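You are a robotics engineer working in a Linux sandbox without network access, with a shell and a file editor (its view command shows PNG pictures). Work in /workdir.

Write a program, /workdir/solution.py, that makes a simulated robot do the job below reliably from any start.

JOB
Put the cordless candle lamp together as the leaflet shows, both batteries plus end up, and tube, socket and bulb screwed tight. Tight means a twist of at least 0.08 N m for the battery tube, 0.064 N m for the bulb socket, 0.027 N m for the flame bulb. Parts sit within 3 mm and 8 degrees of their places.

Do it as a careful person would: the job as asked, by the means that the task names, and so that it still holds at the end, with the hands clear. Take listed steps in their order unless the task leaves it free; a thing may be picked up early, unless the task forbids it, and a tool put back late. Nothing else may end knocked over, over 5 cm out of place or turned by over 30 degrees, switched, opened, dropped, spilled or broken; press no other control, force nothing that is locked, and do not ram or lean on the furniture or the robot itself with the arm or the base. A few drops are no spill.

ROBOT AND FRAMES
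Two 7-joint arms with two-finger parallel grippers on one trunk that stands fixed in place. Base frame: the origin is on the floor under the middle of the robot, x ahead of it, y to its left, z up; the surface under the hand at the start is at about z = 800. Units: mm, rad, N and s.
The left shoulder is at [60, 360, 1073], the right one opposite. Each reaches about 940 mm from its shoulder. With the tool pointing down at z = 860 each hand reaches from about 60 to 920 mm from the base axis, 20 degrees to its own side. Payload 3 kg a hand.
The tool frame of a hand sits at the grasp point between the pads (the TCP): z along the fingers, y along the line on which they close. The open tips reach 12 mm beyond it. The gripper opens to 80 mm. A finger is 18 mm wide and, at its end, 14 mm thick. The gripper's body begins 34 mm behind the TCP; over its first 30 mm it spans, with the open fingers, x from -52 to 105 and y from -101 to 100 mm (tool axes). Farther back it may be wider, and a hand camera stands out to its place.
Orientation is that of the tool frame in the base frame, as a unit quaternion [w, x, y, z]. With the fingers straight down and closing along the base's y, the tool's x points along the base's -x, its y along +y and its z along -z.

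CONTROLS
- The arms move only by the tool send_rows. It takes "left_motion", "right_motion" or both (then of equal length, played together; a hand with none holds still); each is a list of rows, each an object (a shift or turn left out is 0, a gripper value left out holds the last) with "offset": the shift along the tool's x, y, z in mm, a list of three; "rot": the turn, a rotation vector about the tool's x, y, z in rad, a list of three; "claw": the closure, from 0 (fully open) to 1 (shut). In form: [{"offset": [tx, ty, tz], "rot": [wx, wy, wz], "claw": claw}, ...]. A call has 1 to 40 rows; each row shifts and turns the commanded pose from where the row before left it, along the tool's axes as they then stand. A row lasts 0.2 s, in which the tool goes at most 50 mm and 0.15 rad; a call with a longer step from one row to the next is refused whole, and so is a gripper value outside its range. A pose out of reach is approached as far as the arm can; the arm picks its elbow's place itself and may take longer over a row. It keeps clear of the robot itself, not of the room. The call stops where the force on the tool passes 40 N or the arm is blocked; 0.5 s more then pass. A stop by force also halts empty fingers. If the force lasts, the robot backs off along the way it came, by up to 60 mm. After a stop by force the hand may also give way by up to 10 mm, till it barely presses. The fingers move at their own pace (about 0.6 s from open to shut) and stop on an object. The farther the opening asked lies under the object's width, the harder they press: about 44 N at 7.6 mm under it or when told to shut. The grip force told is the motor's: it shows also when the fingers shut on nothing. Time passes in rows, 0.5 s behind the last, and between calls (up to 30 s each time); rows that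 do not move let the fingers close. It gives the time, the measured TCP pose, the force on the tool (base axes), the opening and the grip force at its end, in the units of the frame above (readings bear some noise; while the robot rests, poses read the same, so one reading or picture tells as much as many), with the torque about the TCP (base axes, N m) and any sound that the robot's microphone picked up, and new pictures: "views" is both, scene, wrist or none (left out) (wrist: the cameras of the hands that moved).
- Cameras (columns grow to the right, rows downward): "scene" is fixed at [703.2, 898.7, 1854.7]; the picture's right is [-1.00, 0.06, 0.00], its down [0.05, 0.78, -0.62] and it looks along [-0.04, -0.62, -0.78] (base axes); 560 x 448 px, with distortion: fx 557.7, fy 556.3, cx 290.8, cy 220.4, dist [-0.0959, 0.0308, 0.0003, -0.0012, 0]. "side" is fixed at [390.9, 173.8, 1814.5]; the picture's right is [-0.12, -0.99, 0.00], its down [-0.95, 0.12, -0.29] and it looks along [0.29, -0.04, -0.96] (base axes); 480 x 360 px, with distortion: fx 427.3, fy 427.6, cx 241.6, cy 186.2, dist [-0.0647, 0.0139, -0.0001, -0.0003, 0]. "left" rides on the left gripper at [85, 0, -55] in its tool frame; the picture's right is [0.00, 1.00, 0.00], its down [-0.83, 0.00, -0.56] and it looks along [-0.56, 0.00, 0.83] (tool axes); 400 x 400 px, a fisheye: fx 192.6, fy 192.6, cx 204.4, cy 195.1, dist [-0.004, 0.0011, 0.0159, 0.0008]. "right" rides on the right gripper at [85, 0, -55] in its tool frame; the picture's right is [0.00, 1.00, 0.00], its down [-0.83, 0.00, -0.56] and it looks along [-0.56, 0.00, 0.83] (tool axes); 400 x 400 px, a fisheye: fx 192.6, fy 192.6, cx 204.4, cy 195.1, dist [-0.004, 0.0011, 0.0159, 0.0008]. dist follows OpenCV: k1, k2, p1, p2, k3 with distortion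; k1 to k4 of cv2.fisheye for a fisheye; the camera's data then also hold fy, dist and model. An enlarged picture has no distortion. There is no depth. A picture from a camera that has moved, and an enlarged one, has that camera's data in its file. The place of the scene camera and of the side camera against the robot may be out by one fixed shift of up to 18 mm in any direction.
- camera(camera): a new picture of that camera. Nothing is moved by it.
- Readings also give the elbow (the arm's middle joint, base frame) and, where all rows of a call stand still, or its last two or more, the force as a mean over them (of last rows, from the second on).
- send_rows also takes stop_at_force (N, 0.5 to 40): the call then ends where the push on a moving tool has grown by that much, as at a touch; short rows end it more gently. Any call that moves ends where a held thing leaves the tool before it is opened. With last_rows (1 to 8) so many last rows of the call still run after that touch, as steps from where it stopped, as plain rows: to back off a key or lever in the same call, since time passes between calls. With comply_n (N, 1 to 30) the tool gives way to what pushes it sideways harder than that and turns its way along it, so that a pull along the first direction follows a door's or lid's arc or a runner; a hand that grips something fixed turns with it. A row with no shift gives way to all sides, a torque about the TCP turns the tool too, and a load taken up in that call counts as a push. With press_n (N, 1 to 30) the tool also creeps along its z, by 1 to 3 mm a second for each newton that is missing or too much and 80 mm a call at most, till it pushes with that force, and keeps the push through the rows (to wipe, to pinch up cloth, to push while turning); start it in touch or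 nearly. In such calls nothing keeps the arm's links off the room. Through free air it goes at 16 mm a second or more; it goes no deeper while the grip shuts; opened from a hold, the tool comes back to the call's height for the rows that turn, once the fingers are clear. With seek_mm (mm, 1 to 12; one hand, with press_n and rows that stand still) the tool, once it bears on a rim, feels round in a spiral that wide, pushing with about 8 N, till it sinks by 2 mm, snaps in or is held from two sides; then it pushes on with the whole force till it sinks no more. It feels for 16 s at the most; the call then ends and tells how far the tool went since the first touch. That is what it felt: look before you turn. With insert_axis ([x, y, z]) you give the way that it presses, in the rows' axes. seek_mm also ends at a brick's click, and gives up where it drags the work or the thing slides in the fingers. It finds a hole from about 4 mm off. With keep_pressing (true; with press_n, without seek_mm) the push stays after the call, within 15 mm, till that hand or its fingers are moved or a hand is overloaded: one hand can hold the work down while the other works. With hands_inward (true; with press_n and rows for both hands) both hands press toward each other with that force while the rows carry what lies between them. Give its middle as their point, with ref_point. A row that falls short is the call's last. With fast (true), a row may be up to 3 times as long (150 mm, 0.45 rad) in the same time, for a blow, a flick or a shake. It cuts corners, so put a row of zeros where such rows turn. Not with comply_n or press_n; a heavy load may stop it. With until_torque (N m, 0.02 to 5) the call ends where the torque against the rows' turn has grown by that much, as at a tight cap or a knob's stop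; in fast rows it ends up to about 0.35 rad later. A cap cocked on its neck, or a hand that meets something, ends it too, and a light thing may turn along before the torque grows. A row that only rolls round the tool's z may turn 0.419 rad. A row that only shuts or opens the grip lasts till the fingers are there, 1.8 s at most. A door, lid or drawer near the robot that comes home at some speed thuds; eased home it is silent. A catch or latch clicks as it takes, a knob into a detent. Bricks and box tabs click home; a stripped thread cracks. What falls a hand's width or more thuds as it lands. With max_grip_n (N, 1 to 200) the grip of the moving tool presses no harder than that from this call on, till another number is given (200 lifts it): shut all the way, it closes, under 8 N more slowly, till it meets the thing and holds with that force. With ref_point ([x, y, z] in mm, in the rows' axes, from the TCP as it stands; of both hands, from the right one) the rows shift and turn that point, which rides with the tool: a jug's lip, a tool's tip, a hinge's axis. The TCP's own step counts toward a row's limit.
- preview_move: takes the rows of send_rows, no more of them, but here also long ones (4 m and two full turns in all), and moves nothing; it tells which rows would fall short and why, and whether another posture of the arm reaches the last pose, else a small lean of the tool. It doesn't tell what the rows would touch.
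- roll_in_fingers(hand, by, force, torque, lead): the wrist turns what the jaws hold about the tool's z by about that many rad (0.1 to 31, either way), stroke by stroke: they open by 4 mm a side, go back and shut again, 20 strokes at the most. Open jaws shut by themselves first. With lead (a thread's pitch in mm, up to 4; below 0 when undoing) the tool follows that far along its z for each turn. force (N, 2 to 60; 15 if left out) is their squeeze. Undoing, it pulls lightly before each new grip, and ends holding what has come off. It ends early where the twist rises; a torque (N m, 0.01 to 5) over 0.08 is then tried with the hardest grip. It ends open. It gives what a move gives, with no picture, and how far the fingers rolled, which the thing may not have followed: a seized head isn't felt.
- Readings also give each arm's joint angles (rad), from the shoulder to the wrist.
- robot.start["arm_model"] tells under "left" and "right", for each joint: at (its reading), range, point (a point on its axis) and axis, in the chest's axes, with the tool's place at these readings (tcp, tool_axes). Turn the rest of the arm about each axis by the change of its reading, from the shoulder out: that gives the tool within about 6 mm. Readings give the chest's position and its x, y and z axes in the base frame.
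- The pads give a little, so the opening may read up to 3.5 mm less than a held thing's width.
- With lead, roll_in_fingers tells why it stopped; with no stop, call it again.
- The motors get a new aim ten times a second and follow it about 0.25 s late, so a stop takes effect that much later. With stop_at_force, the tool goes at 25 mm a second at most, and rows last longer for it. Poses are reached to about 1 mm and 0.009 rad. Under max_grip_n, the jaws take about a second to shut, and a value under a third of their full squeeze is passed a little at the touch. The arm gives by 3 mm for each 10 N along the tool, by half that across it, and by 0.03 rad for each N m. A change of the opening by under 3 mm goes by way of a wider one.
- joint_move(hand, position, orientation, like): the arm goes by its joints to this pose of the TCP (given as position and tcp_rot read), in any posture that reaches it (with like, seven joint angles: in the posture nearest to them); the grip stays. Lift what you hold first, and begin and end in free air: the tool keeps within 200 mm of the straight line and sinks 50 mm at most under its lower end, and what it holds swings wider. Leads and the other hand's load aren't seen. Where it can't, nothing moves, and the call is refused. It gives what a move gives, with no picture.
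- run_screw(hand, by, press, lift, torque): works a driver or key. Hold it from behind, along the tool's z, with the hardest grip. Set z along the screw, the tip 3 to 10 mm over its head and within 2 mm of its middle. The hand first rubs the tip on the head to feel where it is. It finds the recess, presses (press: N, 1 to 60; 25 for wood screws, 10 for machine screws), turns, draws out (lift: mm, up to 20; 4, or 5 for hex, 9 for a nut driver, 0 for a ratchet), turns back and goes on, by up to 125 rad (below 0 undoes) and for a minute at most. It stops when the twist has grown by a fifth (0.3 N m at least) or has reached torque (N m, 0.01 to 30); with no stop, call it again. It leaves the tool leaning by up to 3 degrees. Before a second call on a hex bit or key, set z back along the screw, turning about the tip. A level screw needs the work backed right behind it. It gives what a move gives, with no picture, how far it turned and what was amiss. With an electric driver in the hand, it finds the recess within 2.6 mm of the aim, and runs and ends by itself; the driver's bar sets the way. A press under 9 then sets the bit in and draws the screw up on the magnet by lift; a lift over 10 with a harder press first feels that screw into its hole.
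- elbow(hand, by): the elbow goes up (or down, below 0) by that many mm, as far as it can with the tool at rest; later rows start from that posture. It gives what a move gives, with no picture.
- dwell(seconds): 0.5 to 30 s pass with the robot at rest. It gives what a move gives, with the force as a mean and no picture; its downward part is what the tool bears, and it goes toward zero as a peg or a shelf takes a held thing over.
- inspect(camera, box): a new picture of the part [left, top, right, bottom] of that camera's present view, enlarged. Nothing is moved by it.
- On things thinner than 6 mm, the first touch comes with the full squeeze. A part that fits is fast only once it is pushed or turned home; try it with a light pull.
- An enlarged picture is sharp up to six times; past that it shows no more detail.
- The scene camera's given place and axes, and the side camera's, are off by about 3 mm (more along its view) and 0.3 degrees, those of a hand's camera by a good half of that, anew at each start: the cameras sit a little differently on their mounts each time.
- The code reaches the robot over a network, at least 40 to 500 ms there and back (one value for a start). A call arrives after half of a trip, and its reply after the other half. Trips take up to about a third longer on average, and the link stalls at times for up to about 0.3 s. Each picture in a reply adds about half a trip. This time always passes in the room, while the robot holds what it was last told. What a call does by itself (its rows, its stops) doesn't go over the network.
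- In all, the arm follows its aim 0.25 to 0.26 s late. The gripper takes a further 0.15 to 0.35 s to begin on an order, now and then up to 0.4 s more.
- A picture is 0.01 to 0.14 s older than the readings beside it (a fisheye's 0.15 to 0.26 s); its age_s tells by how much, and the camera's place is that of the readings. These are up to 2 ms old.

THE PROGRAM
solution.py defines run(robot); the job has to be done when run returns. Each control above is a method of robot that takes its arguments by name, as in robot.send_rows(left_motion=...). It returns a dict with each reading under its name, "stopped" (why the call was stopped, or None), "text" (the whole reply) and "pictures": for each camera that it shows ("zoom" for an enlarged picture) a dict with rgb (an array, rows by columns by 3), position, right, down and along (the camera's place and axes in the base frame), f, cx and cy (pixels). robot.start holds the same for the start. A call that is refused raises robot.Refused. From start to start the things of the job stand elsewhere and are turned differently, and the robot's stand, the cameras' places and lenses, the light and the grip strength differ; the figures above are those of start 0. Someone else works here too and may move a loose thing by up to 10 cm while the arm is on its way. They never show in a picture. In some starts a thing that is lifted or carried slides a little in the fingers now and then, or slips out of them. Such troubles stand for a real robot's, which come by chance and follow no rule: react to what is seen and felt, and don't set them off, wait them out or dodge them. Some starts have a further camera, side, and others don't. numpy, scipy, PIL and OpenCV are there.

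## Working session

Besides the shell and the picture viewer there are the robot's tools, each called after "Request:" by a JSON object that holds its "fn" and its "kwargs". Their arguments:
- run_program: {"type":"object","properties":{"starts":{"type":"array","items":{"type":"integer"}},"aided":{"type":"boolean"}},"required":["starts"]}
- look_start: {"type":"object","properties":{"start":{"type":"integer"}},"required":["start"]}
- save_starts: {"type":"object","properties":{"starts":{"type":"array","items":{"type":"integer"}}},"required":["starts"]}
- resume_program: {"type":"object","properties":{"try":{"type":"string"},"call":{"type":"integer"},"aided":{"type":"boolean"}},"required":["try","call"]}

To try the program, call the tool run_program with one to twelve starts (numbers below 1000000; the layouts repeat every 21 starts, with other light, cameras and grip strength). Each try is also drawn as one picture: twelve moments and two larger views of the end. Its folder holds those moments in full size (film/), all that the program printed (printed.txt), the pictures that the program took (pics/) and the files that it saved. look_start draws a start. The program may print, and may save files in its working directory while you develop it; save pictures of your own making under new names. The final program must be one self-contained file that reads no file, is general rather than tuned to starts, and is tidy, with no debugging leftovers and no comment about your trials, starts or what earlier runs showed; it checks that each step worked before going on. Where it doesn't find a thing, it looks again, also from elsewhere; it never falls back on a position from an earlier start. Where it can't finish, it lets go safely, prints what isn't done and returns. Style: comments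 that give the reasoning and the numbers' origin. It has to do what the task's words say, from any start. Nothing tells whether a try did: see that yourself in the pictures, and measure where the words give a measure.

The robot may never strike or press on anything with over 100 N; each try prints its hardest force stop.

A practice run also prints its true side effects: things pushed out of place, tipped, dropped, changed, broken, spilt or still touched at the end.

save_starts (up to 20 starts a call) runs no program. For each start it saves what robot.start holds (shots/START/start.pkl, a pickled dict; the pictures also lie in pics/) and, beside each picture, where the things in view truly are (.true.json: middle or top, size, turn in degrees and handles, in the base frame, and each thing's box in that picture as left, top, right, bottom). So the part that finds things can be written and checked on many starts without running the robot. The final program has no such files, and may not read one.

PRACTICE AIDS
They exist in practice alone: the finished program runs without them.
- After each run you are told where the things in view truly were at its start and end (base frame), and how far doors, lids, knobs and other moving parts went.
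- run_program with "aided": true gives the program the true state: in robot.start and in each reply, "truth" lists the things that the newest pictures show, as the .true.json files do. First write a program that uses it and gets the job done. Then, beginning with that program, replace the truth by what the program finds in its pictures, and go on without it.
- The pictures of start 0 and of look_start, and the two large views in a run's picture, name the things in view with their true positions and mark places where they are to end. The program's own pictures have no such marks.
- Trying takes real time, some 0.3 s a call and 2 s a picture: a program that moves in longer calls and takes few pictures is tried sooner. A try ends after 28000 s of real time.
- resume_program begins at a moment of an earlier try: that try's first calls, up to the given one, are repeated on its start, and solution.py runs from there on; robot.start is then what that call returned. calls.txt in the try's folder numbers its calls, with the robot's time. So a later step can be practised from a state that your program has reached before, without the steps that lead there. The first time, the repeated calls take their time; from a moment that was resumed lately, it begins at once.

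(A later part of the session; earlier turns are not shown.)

Request:
{"fn": "run_program", "kwargs": {"starts": [311,312,313,314,315,316,317,318,319,320]}}

```text
start 311: the program ran to its end; ended at 571 s after 335 calls; force stops 0; side effects: none; picture: runs/053_start311/film.png
truly, at the start (base frame, mm): weighted lamp foot middle [747.0, -35.0, 820.0], turned -28.0 degrees; battery middle [895.0, -56.0, 825.0], turned -39.0 degrees; battery middle [777.0, -218.0, 825.0], turned -74.0 degrees; candle sleeve middle [590.0, -208.0, 848.0], turned 5.0 degrees; holly ring middle [621.0, -69.0, 808.0], turned 23.0 degrees; battery tube middle [609.0, 105.0, 860.0], turned 60.0 degrees; bulb socket middle [686.0, 236.0, 811.0], turned 153.0 degrees; flame bulb middle [795.0, -258.0, 829.0], turned 160.0 degrees; drilled parts block middle [680.0, -250.0, 810.0], turned -90.0 degrees; leaflet middle [834.0, 265.0, 933.0], turned -90.0 degrees
truly, at the end (base frame, mm): weighted lamp foot middle [666.0, 20.0, 820.0], turned -26.0 degrees; battery middle [877.0, -18.0, 807.0], turned 21.0 degrees; battery middle [666.0, 21.0, 873.0], turned -85.0 degrees; candle sleeve middle [590.0, -208.0, 848.0], turned 5.0 degrees; holly ring middle [621.0, -69.0, 808.0], turned 23.0 degrees; battery tube middle [666.0, 20.0, 890.0], turned 61.0 degrees; bulb socket middle [686.0, 236.0, 811.0], turned 153.0 degrees; flame bulb middle [795.0, -258.0, 829.0], turned 160.0 degrees; tissue box middle [729.0, 651.0, 836.0], turned -72.0 degrees
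truly, parts that move: top wrapping sideboard drawer slides from 0 (shut) to 308 (open) mm: 0 at the start, 0 to 0 on the way, 0 at the end
Step 4, attempt 1: the battery left the fingers.
Step 4, attempt 2: there is no way to bring the battery to the lamp.
Step 4, attempt 3: there is no way to bring the battery to the lamp.
Step 4, attempt 4: there is no way to bring the battery to the lamp.
Step 4, attempt 5: there is no way to bring the battery to the lamp.
Step 4, attempt 6: there is no way to bring the battery to the lamp.
Step 4, attempt 7: there is no way to bring the battery to the lamp.
Step 4, attempt 8: there is no way to bring the battery to the lamp.
Step 4, attempt 9: there is no way to bring the battery to the lamp.
Step 4, attempt 10: there is no way to bring the battery to the lamp.
Step 4, attempt 11: there is no way to bring the battery to the lamp.
Step 4, attempt 12: there is no way to bring the battery to the lamp.
Not done: battery, candle sleeve, holly ring, bulb socket, flame bulb.

start 312: the program ran to its end; ended at 516 s after 236 calls; force stops 0; side effects: none; picture: runs/053_start312/film.png
truly, at the start (base frame, mm): weighted lamp foot middle [617.0, -104.0, 820.0], turned 34.0 degrees; battery middle [809.0, -402.0, 825.0], turned -114.0 degrees; battery middle [575.0, -310.0, 825.0], turned 150.0 degrees; candle sleeve middle [675.0, 4.0, 848.0], turned -47.0 degrees; holly ring middle [869.0, -97.0, 808.0], turned 103.0 degrees; battery tube middle [773.0, -94.0, 860.0], turned 73.0 degrees; bulb socket middle [668.0, 75.0, 811.0], turned -28.0 degrees; flame bulb middle [739.0, -40.0, 829.0], turned 89.0 degrees; leaflet middle [831.0, 215.0, 933.0], turned -92.0 degrees; drilled parts block middle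 [680.0, -300.0, 810.0], turned -90.0 degrees; top wrapping sideboard drawer middle [674.0, 250.0, 630.0], slid to 0.0 (shut 0.0, open 308.0)
truly, at the end (base frame, mm): weighted lamp foot middle [786.0, -279.0, 820.0], turned 11.0 degrees; battery middle [786.0, -279.0, 923.0], turned -126.0 degrees; battery middle [786.0, -279.0, 873.0], turned 141.0 degrees; candle sleeve middle [786.0, -278.0, 892.0], turned -63.0 degrees; holly ring middle [786.0, -279.0, 852.0], turned 95.0 degrees; battery tube middle [786.0, -279.0, 890.0], turned 53.0 degrees; bulb socket middle [786.0, -279.0, 954.0], turned -8.0 degrees; flame bulb middle [786.0, -279.0, 984.0], turned 122.0 degrees; tissue box middle [729.0, 602.0, 836.0], turned -72.0 degrees; drilled parts block middle [680.0, -300.0, 810.0], turned -90.0 degrees
truly, parts that move: top wrapping sideboard drawer slides from 0 (shut) to 308 (open) mm: 0 at the start, 0 to 0 on the way, 0 at the end; right wrapping sideboard door turns from 0 (shut) to 108 (open) degrees: 0 at the start, 0 to 0 on the way, 0 at the end
The lamp is together.

start 313: the program ran to its end; ended at 447 s after 236 calls; force stops 0; side effects: none; picture: runs/053_start313/film.png
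truly, at the start (base frame, mm): weighted lamp foot middle [835.0, -227.0, 820.0], turned -74.0 degrees; battery middle [794.0, -75.0, 825.0], turned 39.0 degrees; battery middle [777.0, -9.0, 825.0], turned 3.0 degrees; candle sleeve middle [789.0, -131.0, 848.0], turned -124.0 degrees; holly ring middle [708.0, -19.0, 808.0], turned -80.0 degrees; battery tube middle [616.0, -171.0, 860.0], turned -101.0 degrees; bulb socket middle [606.0, 91.0, 811.0], turned 88.0 degrees; flame bulb middle [829.0, -346.0, 829.0], turned -124.0 degrees; drilled parts block middle [680.0, -250.0, 810.0], turned -90.0 degrees; leaflet middle [774.0, 249.0, 933.0], turned -93.0 degrees
truly, at the end (base frame, mm): weighted lamp foot middle [792.0, -245.0, 820.0], turned 1.0 degrees; candle sleeve middle [791.0, -244.0, 892.0], turned -116.0 degrees; holly ring middle [792.0, -244.0, 852.0], turned -118.0 degrees; battery tube middle [792.0, -245.0, 890.0], turned -105.0 degrees; bulb socket middle [792.0, -245.0, 954.0], turned 135.0 degrees; flame bulb middle [792.0, -245.0, 984.0], turned -42.0 degrees
truly, parts that move: top wrapping sideboard drawer slides from 0 (shut) to 308 (open) mm: 0 at the start, 0 to 0 on the way, 0 at the end; right wrapping sideboard door turns from 0 (shut) to 108 (open) degrees: 0 at the start, 0 to 0 on the way, 0 at the end
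The lamp is together.

start 314: the program ran to its end; ended at 489 s after 222 calls; force stops 0; side effects: none; picture: runs/053_start314/film.png
truly, at the start (base frame, mm): weighted lamp foot middle [722.0, -141.0, 820.0], turned -90.0 degrees; battery middle [682.0, 54.0, 825.0], turned -143.0 degrees; battery middle [707.0, -48.0, 825.0], turned 166.0 degrees; candle sleeve middle [850.0, -265.0, 848.0], turned 150.0 degrees; holly ring middle [679.0, 158.0, 808.0], turned 72.0 degrees; battery tube middle [806.0, -345.0, 860.0], turned 58.0 degrees; bulb socket middle [603.0, 83.0, 811.0], turned -110.0 degrees; flame bulb middle [636.0, -154.0, 829.0], turned -12.0 degrees; leaflet middle [839.0, 170.0, 933.0], turned -90.0 degrees; drilled parts block middle [680.0, -350.0, 810.0], turned -90.0 degrees; top wrapping sideboard drawer middle [674.0, 200.0, 630.0], slid to 0.0 (shut 0.0, open 308.0); tissue box middle [729.0, 551.0, 836.0], turned -72.0 degrees
truly, at the end (base frame, mm): weighted lamp foot middle [722.0, -140.0, 820.0], turned -78.0 degrees; battery middle [722.0, -139.0, 923.0], turned -99.0 degrees; battery middle [722.0, -139.0, 873.0], turned -163.0 degrees; candle sleeve middle [722.0, -140.0, 892.0], turned -142.0 degrees; holly ring middle [722.0, -140.0, 852.0], turned 109.0 degrees; battery tube middle [722.0, -140.0, 890.0], turned 87.0 degrees; bulb socket middle [722.0, -140.0, 954.0], turned -123.0 degrees; flame bulb middle [722.0, -140.0, 984.0], turned 79.0 degrees; drilled parts block middle [680.0, -350.0, 810.0], turned -90.0 degrees; tissue box middle [729.0, 551.0, 836.0], turned -72.0 degrees
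truly, parts that move: top wrapping sideboard drawer slides from 0 (shut) to 308 (open) mm: 0 at the start, 0 to 0 on the way, 0 at the end; middle wrapping sideboard drawer slides from 0 (shut) to 308 (open) mm: 0 at the start, 0 to 0 on the way, 0 at the end; right wrapping sideboard door turns from 0 (shut) to 108 (open) degrees: 0 at the start, 0 to 0 on the way, 0 at the end
The lamp is together.

start 315: the program ran to its end; ended at 462 s after 229 calls; force stops 0; side effects: none; picture: runs/053_start315/film.png
truly, at the start (base frame, mm): weighted lamp foot middle [712.0, 7.0, 820.0], turned -61.0 degrees; battery middle [801.0, -183.0, 825.0], turned -78.0 degrees; battery middle [627.0, 112.0, 825.0], turned 124.0 degrees; candle sleeve middle [652.0, -123.0, 848.0], turned -138.0 degrees; holly ring middle [731.0, 353.0, 808.0], turned 167.0 degrees; battery tube middle [871.0, -24.0, 860.0], turned 111.0 degrees; bulb socket middle [633.0, 164.0, 811.0], turned 15.0 degrees; flame bulb middle [844.0, -326.0, 829.0], turned 154.0 degrees; drilled parts block middle [730.0, -250.0, 810.0], turned -90.0 degrees; leaflet middle [889.0, 270.0, 933.0], turned -90.0 degrees
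truly, at the end (base frame, mm): weighted lamp foot middle [713.0, 13.0, 820.0], turned -61.0 degrees; battery middle [712.0, 13.0, 923.0], turned 0.0 degrees; candle sleeve middle [713.0, 14.0, 892.0], turned -125.0 degrees; holly ring middle [713.0, 14.0, 852.0], turned 122.0 degrees; battery tube middle [713.0, 13.0, 890.0], turned 28.0 degrees; bulb socket middle [713.0, 13.0, 954.0], turned 5.0 degrees; flame bulb middle [713.0, 13.0, 984.0], turned -177.0 degrees
truly, parts that move: top wrapping sideboard drawer slides from 0 (shut) to 308 (open) mm: 0 at the start, 0 to 0 on the way, 0 at the end; middle wrapping sideboard drawer slides from 0 (shut) to 308 (open) mm: 0 at the start, 0 to 0 on the way, 0 at the end
The lamp is together.

start 316: the program ran to its end; ended at 550 s after 252 calls; force stops 0; side effects: none; picture: runs/053_start316/film.png
truly, at the start (base frame, mm): weighted lamp foot middle [852.0, -233.0, 820.0], turned -132.0 degrees; battery middle [687.0, 151.0, 825.0], turned 176.0 degrees; battery middle [735.0, -37.0, 825.0], turned -37.0 degrees; candle sleeve middle [911.0, -36.0, 848.0], turned -117.0 degrees; holly ring middle [662.0, 295.0, 808.0], turned -124.0 degrees; battery tube middle [820.0, -112.0, 860.0], turned 96.0 degrees; bulb socket middle [656.0, 21.0, 811.0], turned -112.0 degrees; flame bulb middle [774.0, -20.0, 829.0], turned -28.0 degrees; drilled parts block middle [680.0, -250.0, 810.0], turned -90.0 degrees; leaflet middle [839.0, 270.0, 933.0], turned -90.0 degrees
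truly, at the end (base frame, mm): weighted lamp foot middle [606.0, 101.0, 820.0], turned -32.0 degrees; battery middle [607.0, 102.0, 923.0], turned 125.0 degrees; battery middle [607.0, 102.0, 873.0], turned 13.0 degrees; candle sleeve middle [605.0, 102.0, 892.0], turned -43.0 degrees; holly ring middle [604.0, 102.0, 852.0], turned -164.0 degrees; battery tube middle [606.0, 101.0, 890.0], turned 47.0 degrees; bulb socket middle [606.0, 101.0, 954.0], turned -107.0 degrees; flame bulb middle [606.0, 101.0, 984.0], turned -17.0 degrees
truly, parts that move: top wrapping sideboard drawer slides from 0 (shut) to 308 (open) mm: 0 at the start, 0 to 0 on the way, 0 at the end; middle wrapping sideboard drawer slides from 0 (shut) to 308 (open) mm: 0 at the start, 0 to 0 on the way, 0 at the end; right wrapping sideboard door turns from 0 (shut) to 108 (open) degrees: 0 at the start, 0 to 0 on the way, 0 at the end
The lamp is together.

start 317: the program ran to its end; ended at 430 s after 223 calls; force stops 0; side effects: none; picture: runs/053_start317/film.png
truly, at the start (base frame, mm): weighted lamp foot middle [726.0, 51.0, 820.0], turned -175.0 degrees; battery middle [662.0, -234.0, 825.0], turned -30.0 degrees; battery middle [820.0, -227.0, 825.0], turned -5.0 degrees; candle sleeve middle [767.0, -52.0, 848.0], turned -21.0 degrees; holly ring middle [723.0, 359.0, 808.0], turned 109.0 degrees; battery tube middle [636.0, 73.0, 860.0], turned -145.0 degrees; bulb socket middle [647.0, 175.0, 811.0], turned 56.0 degrees; flame bulb middle [684.0, -64.0, 829.0], turned 52.0 degrees; drilled parts block middle [730.0, -200.0, 810.0], turned -90.0 degrees; leaflet middle [889.0, 320.0, 933.0], turned -90.0 degrees
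truly, at the end (base frame, mm): weighted lamp foot middle [724.0, 53.0, 820.0], turned -179.0 degrees; battery middle [724.0, 53.0, 923.0], turned 94.0 degrees; battery middle [724.0, 52.0, 873.0], turned 99.0 degrees; candle sleeve middle [724.0, 53.0, 892.0], turned 81.0 degrees; holly ring middle [724.0, 52.0, 852.0], turned 64.0 degrees; battery tube middle [724.0, 53.0, 890.0], turned -148.0 degrees; bulb socket middle [724.0, 53.0, 954.0], turned 29.0 degrees; flame bulb middle [724.0, 53.0, 984.0], turned 43.0 degrees
truly, parts that move: top wrapping sideboard drawer slides from 0 (shut) to 308 (open) mm: 0 at the start, 0 to 0 on the way, 0 at the end; right wrapping sideboard door turns from 0 (shut) to 108 (open) degrees: 0 at the start, 0 to 0 on the way, 0 at the end; middle wrapping sideboard drawer slides from 0 (shut) to 308 (open) mm: 0 at the start, 0 to 0 on the way, 0 at the end
The lamp is together.

start 318: the program ran to its end; ended at 510 s after 258 calls; force stops 0; side effects: none; picture: runs/053_start318/film.png
truly, at the start (base frame, mm): weighted lamp foot middle [860.0, -318.0, 820.0], turned 85.0 degrees; battery middle [956.0, -198.0, 825.0], turned 152.0 degrees; battery middle [655.0, 25.0, 825.0], turned 101.0 degrees; candle sleeve middle [765.0, -112.0, 848.0], turned -88.0 degrees; holly ring middle [668.0, -128.0, 808.0], turned 73.0 degrees; battery tube middle [804.0, -187.0, 860.0], turned 105.0 degrees; bulb socket middle [657.0, 170.0, 811.0], turned -147.0 degrees; flame bulb middle [680.0, -35.0, 829.0], turned -93.0 degrees; leaflet middle [837.0, 186.0, 933.0], turned -83.0 degrees; drilled parts block middle [730.0, -300.0, 810.0], turned -90.0 degrees
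truly, at the end (base frame, mm): weighted lamp foot middle [692.0, 93.0, 820.0], turned 51.0 degrees; battery middle [692.0, 93.0, 923.0], turned 129.0 degrees; battery middle [691.0, 93.0, 873.0], turned 82.0 degrees; candle sleeve middle [692.0, 93.0, 892.0], turned -11.0 degrees; holly ring middle [691.0, 92.0, 852.0], turned 49.0 degrees; battery tube middle [692.0, 93.0, 890.0], turned 142.0 degrees; bulb socket middle [692.0, 93.0, 954.0], turned -34.0 degrees; flame bulb middle [692.0, 93.0, 984.0], turned -133.0 degrees
truly, parts that move: top wrapping sideboard drawer slides from 0 (shut) to 308 (open) mm: 0 at the start, 0 to 0 on the way, 0 at the end; right wrapping sideboard door turns from 0 (shut) to 108 (open) degrees: 0 at the start, 0 to 0 on the way, 0 at the end; middle wrapping sideboard drawer slides from 0 (shut) to 308 (open) mm: 0 at the start, 0 to 0 on the way, 0 at the end
The lamp is together.

start 319: the program ran to its end; ended at 558 s after 257 calls; force stops 0; side effects: none; picture: runs/053_start319/film.png
truly, at the start (base frame, mm): weighted lamp foot middle [607.0, -9.0, 820.0], turned 171.0 degrees; battery middle [693.0, -164.0, 825.0], turned -8.0 degrees; battery middle [568.0, -209.0, 825.0], turned -63.0 degrees; candle sleeve middle [645.0, -126.0, 848.0], turned 120.0 degrees; holly ring middle [725.0, -43.0, 808.0], turned -116.0 degrees; battery tube middle [851.0, -251.0, 860.0], turned 152.0 degrees; bulb socket middle [644.0, 299.0, 811.0], turned -10.0 degrees; flame bulb middle [838.0, -164.0, 829.0], turned -108.0 degrees; drilled parts block middle [680.0, -300.0, 810.0], turned -90.0 degrees; leaflet middle [811.0, 246.0, 933.0], turned -90.0 degrees
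truly, at the end (base frame, mm): weighted lamp foot middle [609.0, -8.0, 820.0], turned 169.0 degrees; battery middle [609.0, -9.0, 923.0], turned 69.0 degrees; battery middle [609.0, -9.0, 873.0], turned -65.0 degrees; candle sleeve middle [608.0, -8.0, 892.0], turned 121.0 degrees; holly ring middle [608.0, -8.0, 852.0], turned -113.0 degrees; battery tube middle [609.0, -8.0, 890.0], turned -156.0 degrees; bulb socket middle [609.0, -8.0, 954.0], turned -76.0 degrees; flame bulb middle [609.0, -8.0, 984.0], turned -49.0 degrees; drilled parts block middle [680.0, -300.0, 810.0], turned -90.0 degrees; tissue box middle [729.0, 601.0, 836.0], turned -72.0 degrees
truly, parts that move: top wrapping sideboard drawer slides from 0 (shut) to 308 (open) mm: 0 at the start, 0 to 0 on the way, 0 at the end; right wrapping sideboard door turns from 0 (shut) to 108 (open) degrees: 0 at the start, 0 to 0 on the way, 0 at the end; middle wrapping sideboard drawer slides from 0 (shut) to 308 (open) mm: 0 at the start, 0 to 0 on the way, 0 at the end
Step 6, attempt 1: the holly ring is not where it was.
The lamp is together.

start 320: the program ran to its end; ended at 444 s after 224 calls; force stops 0; side effects: none; picture: runs/053_start320/film.png
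truly, at the start (base frame, mm): weighted lamp foot middle [694.0, -79.0, 820.0], turned 140.0 degrees; battery middle [607.0, -380.0, 825.0], turned 35.0 degrees; battery middle [757.0, -235.0, 825.0], turned 28.0 degrees; candle sleeve middle [598.0, -8.0, 848.0], turned -86.0 degrees; holly ring middle [582.0, -133.0, 808.0], turned -93.0 degrees; battery tube middle [578.0, 98.0, 860.0], turned -167.0 degrees; bulb socket middle [641.0, 187.0, 811.0], turned 104.0 degrees; flame bulb middle [597.0, -206.0, 829.0], turned 53.0 degrees; drilled parts block middle [680.0, -300.0, 810.0], turned -90.0 degrees; leaflet middle [787.0, 229.0, 933.0], turned -88.0 degrees
truly, at the end (base frame, mm): weighted lamp foot middle [700.0, -79.0, 820.0], turned 127.0 degrees; battery middle [700.0, -79.0, 873.0], turned 39.0 degrees; battery middle [700.0, -79.0, 923.0], turned 61.0 degrees; candle sleeve middle [701.0, -79.0, 892.0], turned -114.0 degrees; holly ring middle [701.0, -80.0, 852.0], turned -104.0 degrees; battery tube middle [700.0, -79.0, 890.0], turned 163.0 degrees; bulb socket middle [700.0, -79.0, 954.0], turned -26.0 degrees; flame bulb middle [700.0, -79.0, 984.0], turned 64.0 degrees; drilled parts block middle [680.0, -300.0, 810.0], turned -90.0 degrees; tissue box middle [729.0, 602.0, 836.0], turned -72.0 degrees
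truly, parts that move: top wrapping sideboard drawer slides from 0 (shut) to 308 (open) mm: 0 at the start, 0 to 0 on the way, 0 at the end; right wrapping sideboard door turns from 0 (shut) to 108 (open) degrees: 0 at the start, 0 to 0 on the way, 0 at the end; middle wrapping sideboard drawer slides from 0 (shut) to 308 (open) mm: 0 at the start, 0 to 0 on the way, 0 at the end
The lamp is together.
```

```bash
cd /workdir && cmp solution.py tmp/final_v6.py && echo same && ls runs | tail -15 && cat tmp/chk.py && cat runs/053_start311/printed.txt && wc -l src/*.py
```

```text
same
052_start306
052_start307
052_start308
052_start309
052_start310
053_start311
053_start312
053_start313
053_start314
053_start315
053_start316
053_start317
053_start318
053_start319
053_start320
import glob,cv2,numpy as np,sys,json
rows=[]
for d in sorted(glob.glob('/workdir/runs/'+sys.argv[1])):
    Z=sorted(glob.glob(d+'/pics/*_zoom.png')); n=lambda z:int(z.split('/')[-1][:3]); N={n(z) for z in Z}
    def z_of(z):
        p=json.load(open(z[:-4]+'.json'))['position'][2]; return p*1000 if p<10 else p
    caps=[z for z in Z if n(z)-1 in N and z_of(z)<1100]
    ims=[cv2.resize(cv2.imread(z),(130,130),interpolation=cv2.INTER_AREA) for z in (caps[0],caps[-1],Z[-1])]
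    im=np.hstack(ims); cv2.putText(im,d[-3:]+f' ({len(caps)})',(2,12),0,0.45,(255,255,255),1); rows.append(im)
while len(rows)%3: rows.append(0*rows[0])
cv2.imwrite('/workdir/tmp/b.png',np.vstack([np.hstack(rows[i:i+3]) for i in range(0,len(rows),3)]))
Step 4, attempt 1: the battery left the fingers.
Step 4, attempt 2: there is no way to bring the battery to the lamp.
Step 4, attempt 3: there is no way to bring the battery to the lamp.
Step 4, attempt 4: there is no way to bring the battery to the lamp.
Step 4, attempt 5: there is no way to bring the battery to the lamp.
Step 4, attempt 6: there is no way to bring the battery to the lamp.
Step 4, attempt 7: there is no way to bring the battery to the lamp.
Step 4, attempt 8: there is no way to bring the battery to the lamp.
Step 4, attempt 9: there is no way to bring the battery to the lamp.
Step 4, attempt 10: there is no way to bring the battery to the lamp.
Step 4, attempt 11: there is no way to bring the battery to the lamp.
Step 4, attempt 12: there is no way to bring the battery to the lamp.
Not done: battery, candle sleeve, holly ring, bulb socket, flame bulb.
  261 src/0_head.py
  314 src/1_vision.py
  201 src/2_room.py
  337 src/3_hand.py
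  341 src/4_plan.py
  443 src/5_job.py
 1897 total
```

```bash
cd /workdir && cat src/4_plan.py
```

```text
# ---------------------------------------------------------------------------------------------
# Choosing grips and places
# ---------------------------------------------------------------------------------------------
# Costs are counted in degrees of the tool's lean. A part gripped from straight above lies in the
# pads' grooves, where its place is known best; a lean brings parts beyond that into reach, and
# lets a lying part be turned upright.

TILTS = np.radians([0, -10, 10, -20, 20, 25, -30, 30, -40, 40, -45, -50, 50, -60])
SKEWS = np.radians([0, 30, 55, 90])     # the shutting fingers turn a lying part, or take it by its ends
STEEP = (-1.27, 0.92)       # tilts from which the camera still sees well how a part stands
STEEPEST = (-1.4, 1.0)      # allows for a part that swings in the fingers
RING_TILTS = (-0.9, 0.55)   # beyond these, the wide ring hides the lamp or is seen edge on
PLAY = 20.0                 # the fingers open this much wider than the part
GAP = 15.0                  # kept over a part or the lamp while looking at it
SECOND_GRIP = 25.0          # cost of letting go of a part on the lamp and gripping it anew to screw it
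DETOUR = 120.0              # cost of setting a part down elsewhere first
FOOT_MOVE = 30.0
HOPELESS = 900.0


@dataclass(frozen=True)
class Choice:
    """A pose for an arm. For a grip also the fingers' opening, the part, and how that is to be set
    down, if not on the lamp."""
    cost: float = np.inf
    arm: Arm = None
    pose: np.ndarray = None
    opening: float = None
    part: Part = None
    target: Part = None

    def dearer(self, cost):
        return replace(self, cost=self.cost + cost)


def cheapest(choices):
    return min(choices, key=lambda choice: choice.cost, default=Choice())


def opening_for(part, skew=0.0):
    """Askew, the part also passes along the fingers' 18 mm."""
    return min((part.kind.width + 18 * np.sin(skew)) / np.cos(skew) + PLAY, FULL_OPEN)


def grip_poses(part, yaws, tilt, height=None):
    """The pads' middle goes to the part's grip height, or as near as the fingers' corners allow:
    they keep 1.2 mm over what it rests on, or over the foot's dome."""
    poses = poses_for(part.at(height or part.kind.grip), PAD * UP, yaws, tilt)
    floor = TABLE + (17.5 if part.kind is FOOT else part.level) + 1.2
    poses[..., 2] = np.maximum(poses[..., 2], floor + 12 * np.cos(tilt) + 9.5 * np.abs(np.sin(tilt)))
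    return poses


def grips_on(part, reach, tilt, skew):
    """A standing part can be gripped at any yaw, a lying one at several places along it. Askew, the
    pads' edges must not pass its ends. Those of a short part may also be taken off the pads' middle."""
    if part.on_end:
        return grip_poses(part, reach.yaws(part.base), tilt)
    kind, yaws = part.kind, reach.yaws_along(part, skew)
    if skew < SKEWS[-1]:
        margin = 6 + (9 + kind.width / 2) * np.tan(skew)
        heights = np.linspace(kind.grip, kind.grip - kind.leeway, 1 + 2 * int(np.ceil(kind.leeway / 45)))
        poses = [grip_poses(part, yaws, tilt, height) for height in heights if margin < height < kind.height - margin]
    else:
        poses = [grip_poses(part.shifted(aside * np.cross(UP, part.axis)), yaws, tilt, kind.height / 2)
                 for aside in (0, -6, 6) if kind.height + PLAY < FULL_OPEN]
    return np.reshape(poses, (-1, 6))


def in_fingers(part, pose):
    """The part in the tool frame once the fingers have shut. They bring it to their middle plane,
    the round bulb only about half way, and a slim part that is about along them into their grooves."""
    held = part.seen_from(pose[:3], rotation_of(pose))
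    if held.axis[2] < -0.9995:
        return Part(part.kind, held.base * (part.kind.width > 30, 0, 1), -UP)
    if by_ends(held):
        axis = held.axis.round()
        return Part(part.kind, held.middle * (1, 0, 1) - part.kind.height / 2 * axis, axis)
    height, axis = (PAD * UP - held.base) @ held.axis, unit(held.axis * (1, 0.5 * (part.kind is BULB), 1))
    return Part(part.kind, held.at(height) * (1, 0, 1) - height * axis, axis)


def hover_over(part, poses):
    """The same poses with the finger tips a gap over the part's top."""
    return raised(poses, part.skin[:, 2].max() + GAP + 12 - poses[..., 2])


def placing_poses(target, held, yaws):
    return poses_for(target.base, held.base, yaws, tilt_of(held, target))


def mount_poses(lamp, held, height, yaws):
    return poses_for(lamp.at(height), held.base, yaws, tilt_of(held))


def lookout_poses(lamp, held, step, yaws):
    """Over the lamp but a little beyond it, so that the held part does not hide its top."""
    camera_side = np.sign(np.cross(held.axis, CAMERA_PLACE - held.base)[1])
    beyond = -camera_side * (held.kind.widest + 12) * heading(yaws)
    return shifted(mount_poses(lamp, held, step.meets + GAP, yaws), beyond)


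def in_groove(held):
    return held.axis[2] < -0.9999


def askew(held):
    """Whether a part would lean sideways at any tilt of the tool."""
    return abs(held.axis[1]) > 0.1


def off_middle(held):
    """How far the part's axis passes from the pads' middle."""
    return np.linalg.norm(np.cross(PAD * UP - held.base, held.axis))


@dataclass
class Scene:
    """What is known to stand where, and what the arms can do about it."""
    arms: list
    room: Room
    lamp: Part
    loose: list

    @property
    def parts(self):
        return [self.lamp, *self.loose]

    def having(self, old, new):
        """The scene with a part moved. None for the old one adds a part, for the new one removes it."""
        if old is self.lamp or (new and new.kind is self.lamp.kind):
            return replace(self, lamp=new or old)
        return replace(self, loose=[part for part in (*self.loose, new) if part and part is not old])

    def points(self, *but):
        return np.vstack([self.room.points, *(part.skin for part in self.parts if part not in but)])

    def passable(self, arm, poses):
        """Whether an arm can follow these poses 8 mm clear of everything, or as clear as their ends are."""
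        points = self.points(self.lamp if arm.held and arm.held.kind is FOOT else None)
        room = arm.reach.clearance(poses, FULL_OPEN, points, self.room, arm.held)
        return arm.reach.allows(poses, spare=0).all() and room.min() > np.clip(room[[0, -1]].min() - 2, 0, 8)

    def costs(self, arm, poses, before, opening, but=None):
        """How tight each of these poses is, when it is to be reached from one before it. Places are known
        to about 2 mm, so with under 3 mm of room a detour comes cheaper."""
        costs = np.full(len(poses), np.inf)
        usable = arm.reach.allows(poses) & arm.reach.allows(before) if len(poses) else []
        if np.any(usable):
            points, both = self.points(but), (poses[usable], before[usable])
            room = np.min([arm.reach.clearance(one, opening, points, self.room) for one in both], 0)
            spare = np.min([arm.reach.spare(one) for one in both], 0)
            tightness = 0.25 * np.maximum(20 - room, 0) ** 2 + 60 * np.maximum(4 - room, 0) + np.maximum(20 - spare, 0)
            costs[usable] = np.where(room > 0.5, tightness + np.abs(arm.reach.wind(both[0]) - np.mean(WIND)), np.inf)
        for pose in arm.shunned:
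            costs += DETOUR * (np.abs(poses - pose) < (20, 20, 20, 0.15, 0.15, 0.6)).all(1)
        return costs

    def easiest(self, arm, poses, before, opening, but=None):
        costs = self.costs(arm, poses, before, opening, but)
        return cheapest(Choice(cost, arm, pose) for cost, pose in zip(costs, poses))

    def gripping(self, part, then, limit=np.inf):
        """The best grip on a part, counting then(arm, held), the choice that would follow it."""
        best = Choice()
        for skew, tilt, arm in itertools.product(SKEWS[:1 if part.on_end else None], TILTS, self.arms):
            # With a positive tilt the camera is under the hand and sees the table too flatly.
            effort = np.degrees(abs(tilt) * (1.5 if tilt > 0 else 1.0) + 2 * skew)
            if effort >= min(best.cost, limit):
                continue
            poses, opening = grips_on(part, arm.reach, tilt, skew), opening_for(part, skew)
            costs = self.costs(arm, poses, hover_over(part, poses), opening, part) + effort
            for index in np.argsort(costs)[:1 if part.on_end else None]:
                if costs[index] < min(best.cost, limit):
                    after = then(arm, in_fingers(part, poses[index]))
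                    grip = Choice(costs[index], arm, poses[index], opening, part, after.target)
                    best = cheapest([best, grip.dearer(after.cost)])
        return best

    def mounting(self, arm, held, step):
        """The pose with which a held part is let go of or screwed, lowest on the lamp. There is none for
        a part that has sagged to the edge of the 18 mm pads, where a push would knock it out."""
        lowest, tilt = self.lowest(held, step), tilt_of(held)
        least, most = RING_TILTS if held.kind is RING else STEEPEST
        if not least < tilt < most or lowest > step.enters or askew(held) or off_middle(held) > 9:
            return Choice()
        yaws = arm.reach.yaws(self.lamp.base)
        poses = mount_poses(self.lamp, held, lowest, yaws)
        choice = self.easiest(arm, poses, lookout_poses(self.lamp, held, step, yaws), opening_for(held), self.lamp)
        second_grip = step.tight > 0 and not (in_groove(held) and self.serves(arm))
        return choice.dearer(SECOND_GRIP * second_grip + 2 * DETOUR * (not STEEP[0] < tilt < STEEP[1]))

    def lowest(self, held, step):
        """How far down a part can be taken before the hand comes within 2 mm of the lamp."""
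        heights = np.arange(step.meets, step.seat - 1, -1.0)
        poses = raised(mount_poses(self.lamp, held, 0.0, 0.0), heights)
        blocked = hand_gaps(poses, held.kind.width, self.lamp.skin) < 2
        return heights[max(blocked.argmax() - 1, 0)] if blocked.any() else step.seat

    def serves(self, arm, margin=0.0):
        """Whether the hand can turn all the way round over the lamp, from the tube's grip up."""
        poses = poses_for(self.lamp.at(135.0), np.zeros(3), arm.reach.yaws(self.lamp.base, 0.4), 0.0)
        return (arm.reach.allows(raised(poses, 80.0), spare=5 + margin).all()
                and arm.reach.clearance(poses, 50, self.room.points, self.room).min() > 5 + margin)

    @property
    def workable(self):
        """With a margin, since the foot creeps by up to a centimetre while parts are screwed on."""
        return any(self.serves(arm, 12.0) for arm in self.arms)

    def vantage(self, arm, lamp, beside, yaw):
        """An upright pose over the lamp, about at this yaw, with the lamp so far toward the camera."""
        yaws = arm.reach.yaws(lamp.base)
        poses = hover_over(lamp, poses_for(lamp.base, beside * heading(0.0), yaws, 0.0))
        free = arm.reach.allows(poses) & (arm.reach.clearance(poses, 50, self.points(), self.room) > 8)
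        return poses[np.argmin(np.abs(yaws - yaw) + 100 * ~free)]

    def setting_down(self, arm, held, target, but=None):
        if not STEEPEST[0] < tilt_of(held, target) < STEEPEST[1] or (target.upright and askew(held)):
            return Choice()
        skew = SKEWS[-1] * by_ends(held)
        yaws = arm.reach.yaws(target.base) if target.upright else arm.reach.yaws_along(target, skew)
        poses = placing_poses(target, held, yaws)
        poses = poses[rotation_of(poses) @ held.axis @ target.axis > 0.9]
        return replace(self.easiest(arm, poses, hover_over(target, poses), opening_for(held, skew), but), target=target)

    def free_places(self, size, near, but=None):
        """Places on the bare table for a thing of this radius, 45 mm apart and the best first: up to
        80 mm from the other parts and from the front edge counts, and so does being near a point."""
        room = self.room
        places = grid(np.arange(room.front, room.back, 15), np.arange(room.right, room.left, 15), [TABLE])
        places = places[room.holds(places, size + 12)]
        gaps = [np.linalg.norm((places[:, None] - part.skin)[..., :2], axis=-1).min(1)
                for part in self.parts if part is not but]
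        gaps = np.min([*gaps, places[:, 0] - room.front], 0) - size
        order = np.argsort(np.linalg.norm(places - near, axis=1) / 8 - np.minimum(gaps, 80))
        places = places[order][gaps[order] > 12]
        while len(places):
            yield places[0]
            places = places[np.linalg.norm(places - places[0], axis=1) > 44]

    def targets(self, arm, part, toppled):
        """Ways to set a part down on its way to the lamp, where the hand gets at it from above. A toppled
        one may also be laid with its upper end toward the shoulder or sideways, as a hand leans at ease.
        So near the table a hand swings through 70 degrees only: a part on its head tips over the last 20.
        The ring is turned over by way of its rim, on which it stays only if it is let go of within 5."""
        kind = part.kind
        dip = np.radians((5 if part.on_end else -70) if kind is RING else 20 * (part.axis[2] < -0.2))
        places = self.free_places(max(kind.widest, toppled * kind.height / 2), (part.middle + self.lamp.base) / 2, part)
        in_reach = (place for place in places if arm.reach.spare(np.pad(place + 120 * UP, (0, 3))) > 25)
        for place in itertools.islice(in_reach, 10):
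            yield standing(kind, *place[:2])
            for way in (np.pi, 1.8, -1.8) if toppled else ():
                yield lying(kind, *place[:2], arm.reach.bearing(place) + way, dip)

    def moving(self, part, targets, rest, limit=np.inf):
        """The best grip with which to set a part down at one of an arm's targets, counting rest(target),
        the cost of what would follow. The first few targets that a grip allows are enough."""
        def then(arm, held):
            options = (self.setting_down(arm, held, target, part) for target in targets[arm])
            options = (option.dearer(rest(option.target)) for option in options if option.cost < limit)
            return cheapest(itertools.islice((option for option in options if option.cost < limit), 4))

        return self.gripping(part, then, limit)

    def bringing(self, part, step, detours=0, limit=np.inf):
        """The first grip of the best way to bring a part to the lamp. On each detour, the part itself
        or one of its neighbours is set down elsewhere."""
        best = self.gripping(part, lambda arm, held: self.mounting(arm, held, step), limit)
        nearest = sorted(self.loose, key=lambda other: np.linalg.norm(other.middle - part.middle))
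        for mover in nearest[:4] if detours else ():
            @cache
            def rest(target):
                target = target and at_rest(target)
                scene = self.having(mover, target)
                return scene.bringing(target if mover is part else part, step, detours - 1, left).cost

            left = min(limit, best.cost) - DETOUR
            if left > 0 and (mover is part or rest(None) < left):
                targets = {arm: list(self.targets(arm, mover, not mover.upright)) for arm in self.arms}
                best = cheapest([best, self.moving(mover, targets, rest, left).dearer(DETOUR)])
        return best

    def fetching(self, step, detours=0):
        """The same for a step, with as few detours as will do; of two batteries, that which is easier."""
        best = Choice()
        for count in range(detours + 1):
            for part in self.loose if best.cost > (2 * count - 1) * DETOUR else ():
                if part.kind is step.kind:
                    best = cheapest([best, self.bringing(part, step, count, min(best.cost, HOPELESS))])
        return best

    def access(self, step):
        """The cost of just getting hold of the step's part. Detours can clear its neighbours away, but
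        not the lamp."""
        return cheapest(replace(self, loose=[part]).gripping(part, lambda arm, held: Choice(0.0))
                        for part in self.loose if part.kind is step.kind).cost

    def shifting_lamp(self, step):
        """An arm and a straight way on which it can take the lamp off the step's part, if that pays.
        The foot keeps 8 mm from all things on that way, or moves away from them."""
        offsets = (self.points(self.lamp) - self.lamp.base) * (1, 1, 0)
        least_gaps = np.minimum(np.linalg.norm(offsets, axis=1) - 1, FOOT.widest + 8)
        options = [Choice(self.access(step) - DETOUR)]
        for length, angle in grid([50, 100], np.arange(12) * np.pi / 6) if options[0].cost > 0 else ():
            way = heading(angle)
            gaps = np.linalg.norm(offsets - np.outer(np.clip(offsets @ way, 0, length), way), axis=1)
            scene = replace(self, lamp=self.lamp.shifted(length * way))
            if (gaps > least_gaps).all() and self.room.holds(scene.lamp.base, FOOT.widest) and scene.workable:
                options += [Choice(scene.access(step) + length / 5, arm, target=scene.lamp)
                            for arm in self.arms if self.serves(arm) and scene.serves(arm)]
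        return cheapest(options)

    def cost_of_job(self, limit):
        """The cost of all steps with the foot where it is, counted only up to a limit."""
        scene, total = self, max(self.room.front + 90 - self.lamp.base[0], 0) / 3
        for count, step in enumerate(STEPS[1:], 1):
            scene = replace(scene, lamp=replace(self.lamp, kind=built(count)))
            grip = scene.fetching(step)
            part = grip.part or next((part for part in scene.loose if part.kind is step.kind), None)
            if part is not None:
                total += grip.cost if grip.cost < DETOUR else min(grip.cost, DETOUR + scene.access(step), HOPELESS)
            scene = scene.having(part, None)
            if total > limit:
                break
        return total

    def moving_foot(self):
        """The grip with which to take the foot to a better place to build on, if that pays."""
        least = self.cost_of_job(np.inf) if self.workable else np.inf
        places = self.free_places(FOOT.widest, np.mean([part.base for part in self.parts], 0), self.lamp)
        scenes = (replace(self, lamp=Part(FOOT, place, UP)) for place in places)
        best = None
        for scene in itertools.islice((scene for scene in scenes if scene.workable), 14):
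            move = self.moving(self.lamp, dict.fromkeys(self.arms, [scene.lamp]), lambda target: FOOT_MOVE, least)
            cost = move.cost + (scene.cost_of_job(least - move.cost) if move.cost < least else 0.0)
            if cost < least:
                least, best = cost, move
        return best
```

```bash
cd /workdir && python3 tmp/chk.py '053_*' && cat src/0_head.py
```

```text
"""Put the cordless candle lamp together in the order of its leaflet.

The hand cameras find the parts on the sideboard. Each part is gripped, measured in the
fingers, set on the lamp by touch, screwed tight where it has a thread, and then looked at.
All lengths are in mm, angles in rad, forces in N and torques in N m.
"""
import itertools
from contextlib import suppress
from dataclasses import dataclass, replace
from functools import cache, cached_property

import cv2
import numpy as np
from scipy.spatial.transform import Rotation

TABLE = 800.0                      # height of the sideboard's top, from the task
UP = np.array([0.0, 0.0, 1.0])


class Trouble(Exception):
    """A step did not work out; the text says what was seen or felt."""


def unit(vector):
    return vector / np.maximum(np.linalg.norm(vector, axis=-1, keepdims=True), 1e-9)


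def turn(rotation_vector):
    return Rotation.from_rotvec(rotation_vector).as_matrix()


def heading(angle):
    return np.stack([np.cos(angle), np.sin(angle), 0.0 * angle], -1)


def spokes(angles, sides):
    return np.stack([np.cos(angles), np.sin(angles)], -1) @ sides


def square_to(vectors, axes):
    """The unit vectors along what is left of these vectors without their share along the axes."""
    return unit(vectors - axes * np.sum(vectors * axes, -1, keepdims=True))


def grid(*axes):
    """All combinations of the given values, one to a row."""
    return np.stack(np.meshgrid(*axes, indexing="ij"), -1).reshape(-1, len(axes))


def span(reach, step):
    """Values from -reach to reach, zero among them, at most a step apart."""
    count = int(np.ceil(reach / step))
    return np.linspace(-reach, reach, 2 * count + 1)


# ---------------------------------------------------------------------------------------------
# The parts
# ---------------------------------------------------------------------------------------------

# Colours are bits, so that a surface can allow several. Upright metal mirrors the blue top and
# the room, which takes it anywhere between brass, olive and grey.
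BLUE, CYAN, GREY, BRASS, WOOD, AMBER, GREEN, RED = (1 << bit for bit in range(8))
METAL = BRASS | GREY | GREEN
GOLD = BRASS | GREEN               # the fringe of a highlight on brass
HOLLY = GREEN | RED | CYAN         # leaves, berries, and dark leaves against the top
ANY = 255


@dataclass(frozen=True)
class Kind:
    """A part's shape: all of them are round about one axis. Heights count from its lower end."""
    name: str
    outline: tuple          # (height, radius, colour of the stretch that ends here), bottom to top
    rims: tuple             # (height, radius) of the circles that show as sharp edges
    bore: float             # radius of the opening in its upper end
    mark: tuple             # (colour, height) of the patch by which it is spotted
    grip: float             # height at which the pads' middle takes it
    leeway: float = 0.0     # they can take it this much lower when it lies on its side
    slope: float = 0.0      # of its axis when it does, from the outline

    @property
    def height(self):
        return self.outline[-1][0]

    @property
    def widest(self):
        return max(point[1] for point in self.outline)

    @property
    def width(self):
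        return 2 * self.radius(self.grip)

    def radius(self, height):
        heights, radii, _ = zip(*self.outline)
        return np.interp(height, heights, radii, left=0.0, right=0.0)


# The sizes were measured on enlarged side views of the parts.
FOOT = Kind("foot",
            ((0, 47, METAL), (4, 47, METAL), (7, 43, GOLD), (16, 16, GOLD), (22, 12.5, GOLD),
             (27, 17, GOLD), (30, 17, GOLD), (30.1, 3.7, GOLD), (40, 3.7, GOLD)),
            ((4, 47), (30, 17), (40, 3.7)), 0.0, (BRASS, 10), 28.5)
TUBE = Kind("battery tube",
            ((0, 16, METAL), (13.9, 16, METAL), (14, 16, BRASS), (14.1, 9.5, BRASS), (120, 9.5, GREY)),
            ((0, 16), (14, 16), (120, 9.3), (120, 8)), 8.0, (BRASS, 14), 107, 80, -0.06)
BATTERY = Kind("battery",
               ((0, 6.3, CYAN), (1, 7.1, CYAN), (36, 7.1, CYAN), (48, 7.1, GREY), (48.9, 6.1, GREY), (49, 2.5, GREY),
                (50, 2.5, GREY)),
               ((1, 7.1), (36, 7.1), (48, 7.1), (50, 2.5)), 0.0, (CYAN, 16), 43, 34)
SLEEVE = Kind("candle sleeve",
              ((0, 12.5, RED), (96, 12.5, RED)),
              ((0, 12.5), (96, 12.5), (96, 10.5)), 10.5, (RED, 48), 84, 72)
RING = Kind("holly ring",
            ((0, 26, HOLLY), (14.6, 26, HOLLY)),
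            ((14.6, 26), (14.6, 13.45), (0, 13.45)), 13.45, (GREEN, 11), 10.5, 6.4)
SOCKET = Kind("bulb socket",
              ((0, 13, METAL), (18, 13, METAL), (22, 9, BRASS)),
              ((0, 10.5), (0, 13), (18, 13), (22, 9), (22, 5.5)), 5.5, (BRASS, 20), 11)
BULB = Kind("flame bulb",
            ((0, 2.2, METAL), (3, 4.5, METAL), (12.5, 4.6, GREY), (20, 8.5, AMBER), (27, 10.5, AMBER),
             (34, 10, AMBER), (43, 7, AMBER), (52, 3.3, AMBER), (59, 0.4, AMBER)),
            ((3, 4.5), (12.5, 4.6)), 0.0, (AMBER, 32), 26.5)


@dataclass(frozen=True)
class Step:
    """A step of the leaflet. Heights are those of the part's lower end over the table."""
    kind: Kind
    seat: float             # in the finished lamp
    meets: float = 0.0      # level with the top of what is built so far
    enters: float = 0.0     # below this it has found its way on or in
    tight: float = 0.0      # the twist that the task asks for, if it has a thread


# The heights follow from the parts' sizes and from how deep they go into each other.
STEPS = (Step(FOOT, 0), Step(TUBE, 30, 40, 37, 0.08), Step(BATTERY, 48, 150, 143), Step(BATTERY, 98, 150, 143),
         Step(SLEEVE, 44, 150, 143), Step(RING, 44, 150, 134), Step(SOCKET, 143, 150, 148, 0.064),
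         Step(BULB, 154.5, 165, 162.5, 0.027))


@cache
def built(count):
    """The lamp after so many steps, as one shape: at each height, that of the widest part."""
    if count == 1:
        return FOOT
    steps = STEPS[:count]
    levels = sorted({step.seat + point[0] for step in steps for point in step.kind.outline})
    outline = []
    for low, high in zip(levels, levels[1:]):
        middle = (low + high) / 2
        outer = max(steps, key=lambda step: step.kind.radius(middle - step.seat))
        colour = next(point[2] for point in outer.kind.outline if outer.seat + point[0] > middle)
        ledge = colour | (outline[-1][2] if outline else 0)
        outline += [(height, outer.kind.radius(height - outer.seat), tint)
                    for height, tint in ((low + 0.01, ledge), (high - 0.01, colour))]
    rims = [(step.seat + height, radius) for step in steps for height, radius in step.kind.rims]
    return replace(FOOT, name="lamp", outline=tuple(outline), rims=tuple(rims), bore=outer.kind.bore)


@dataclass(frozen=True, eq=False)
class Part:
    """A part in some pose: the middle of its lower end, and its axis toward the upper end."""
    kind: Kind
    base: np.ndarray
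    axis: np.ndarray

    def at(self, height):
        return self.base + np.multiply.outer(height, self.axis)

    @property
    def middle(self):
        return self.at(self.kind.height / 2)

    @property
    def level(self):
        """The height of its lowest point over the table."""
        lean = np.linalg.norm(self.axis[:2])
        return min(self.at(height)[2] - radius * lean for height, radius, _ in self.kind.outline) - TABLE

    @property
    def upright(self):
        return self.axis[2] > 0.98

    @property
    def on_end(self):
        return abs(self.axis[2]) > 0.98

    @property
    def bearing(self):
        return np.arctan2(self.axis[1], self.axis[0])

    def shifted(self, shift):
        return replace(self, base=self.base + shift)

    def swung(self, rotation_vector, pivot):
        swing = turn(rotation_vector)
        return Part(self.kind, pivot + swing @ (self.base - pivot), swing @ self.axis)

    def carried(self, position, rotation):
        """The same part, given in a tool's frame, in the frame in which the tool has this pose."""
        return Part(self.kind, position + rotation @ self.base, rotation @ self.axis)

    def seen_from(self, position, rotation):
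        return Part(self.kind, (self.base - position) @ rotation, self.axis @ rotation)

    def sides(self, toward):
        """Two unit vectors square to the axis and to each other, the first facing `toward`."""
        first = square_to(toward, self.axis)
        return np.array([first, np.cross(self.axis, first)])

    @cached_property
    def any_sides(self):
        return self.sides(np.eye(3)[np.abs(self.axis).argmin()])

    def circle(self, height, radius, count=20):
        return self.at(height) + radius * spokes(np.arange(count) * 2 * np.pi / count, self.any_sides)

    @cached_property
    def skin(self):
        """Points on the surface, about 9 mm apart: closer than the thinnest piece of a hand."""
        heights = np.union1d([point[0] for point in self.kind.outline], np.arange(0, self.kind.height, 9.0))
        return np.vstack([self.circle(height, radius, max(8, int(0.7 * radius)))
                          for height, radius in zip(heights, self.kind.radius(heights))])

    def contains(self, points, margin=0.0):
        height = (points - self.base) @ self.axis
        radius = self.kind.radius(height)
        return (radius > 0) & (np.linalg.norm(points - self.at(height), axis=-1) < radius + margin)

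    def blocks(self, points):
        """Whether these points lie well within the part's wall, not in its bore."""
        off_axis = np.linalg.norm(np.cross(points - self.base, self.axis), axis=-1)
        return self.contains(points, -0.3) & (off_axis > self.kind.bore + 0.3 * (self.kind.bore > 0))


def standing(kind, x, y, height=0.0):
    return Part(kind, np.array([x, y, TABLE + height]), UP)


def lying(kind, x, y, bearing, dip=0.0, level=0.0):
    """A part on its side, with its middle over a place and its upper end toward a bearing. With a dip,
    that end is tipped down so much more."""
    axis = np.cos(kind.slope - dip) * heading(bearing) + np.sin(kind.slope - dip) * UP
    part = Part(kind, np.array([x, y, TABLE]) - kind.height / 2 * axis, axis)
    return part.shifted((level - part.level) * UP)


def stood_up(part):
    return standing(part.kind, *part.middle[:2], part.level)


def at_rest(part):
    """How a part settles that is let go of on the table, perhaps tipped on an edge."""
    x, y = part.middle[:2]
    return standing(part.kind, x, y) if part.axis[2] > 0.9 else lying(part.kind, x, y, part.bearing)


def socket_rests(socket):
    """The socket can stand on either end, or lie level or tipped by 7 degrees toward its top."""
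    ways = [(0.0, np.pi / 2), *grid(np.arange(10) * np.pi / 5, [0.0, np.radians(7)])]
    return [stood_up(socket), *(lying(SOCKET, *socket.middle[:2], *way, socket.level) for way in ways)]
```

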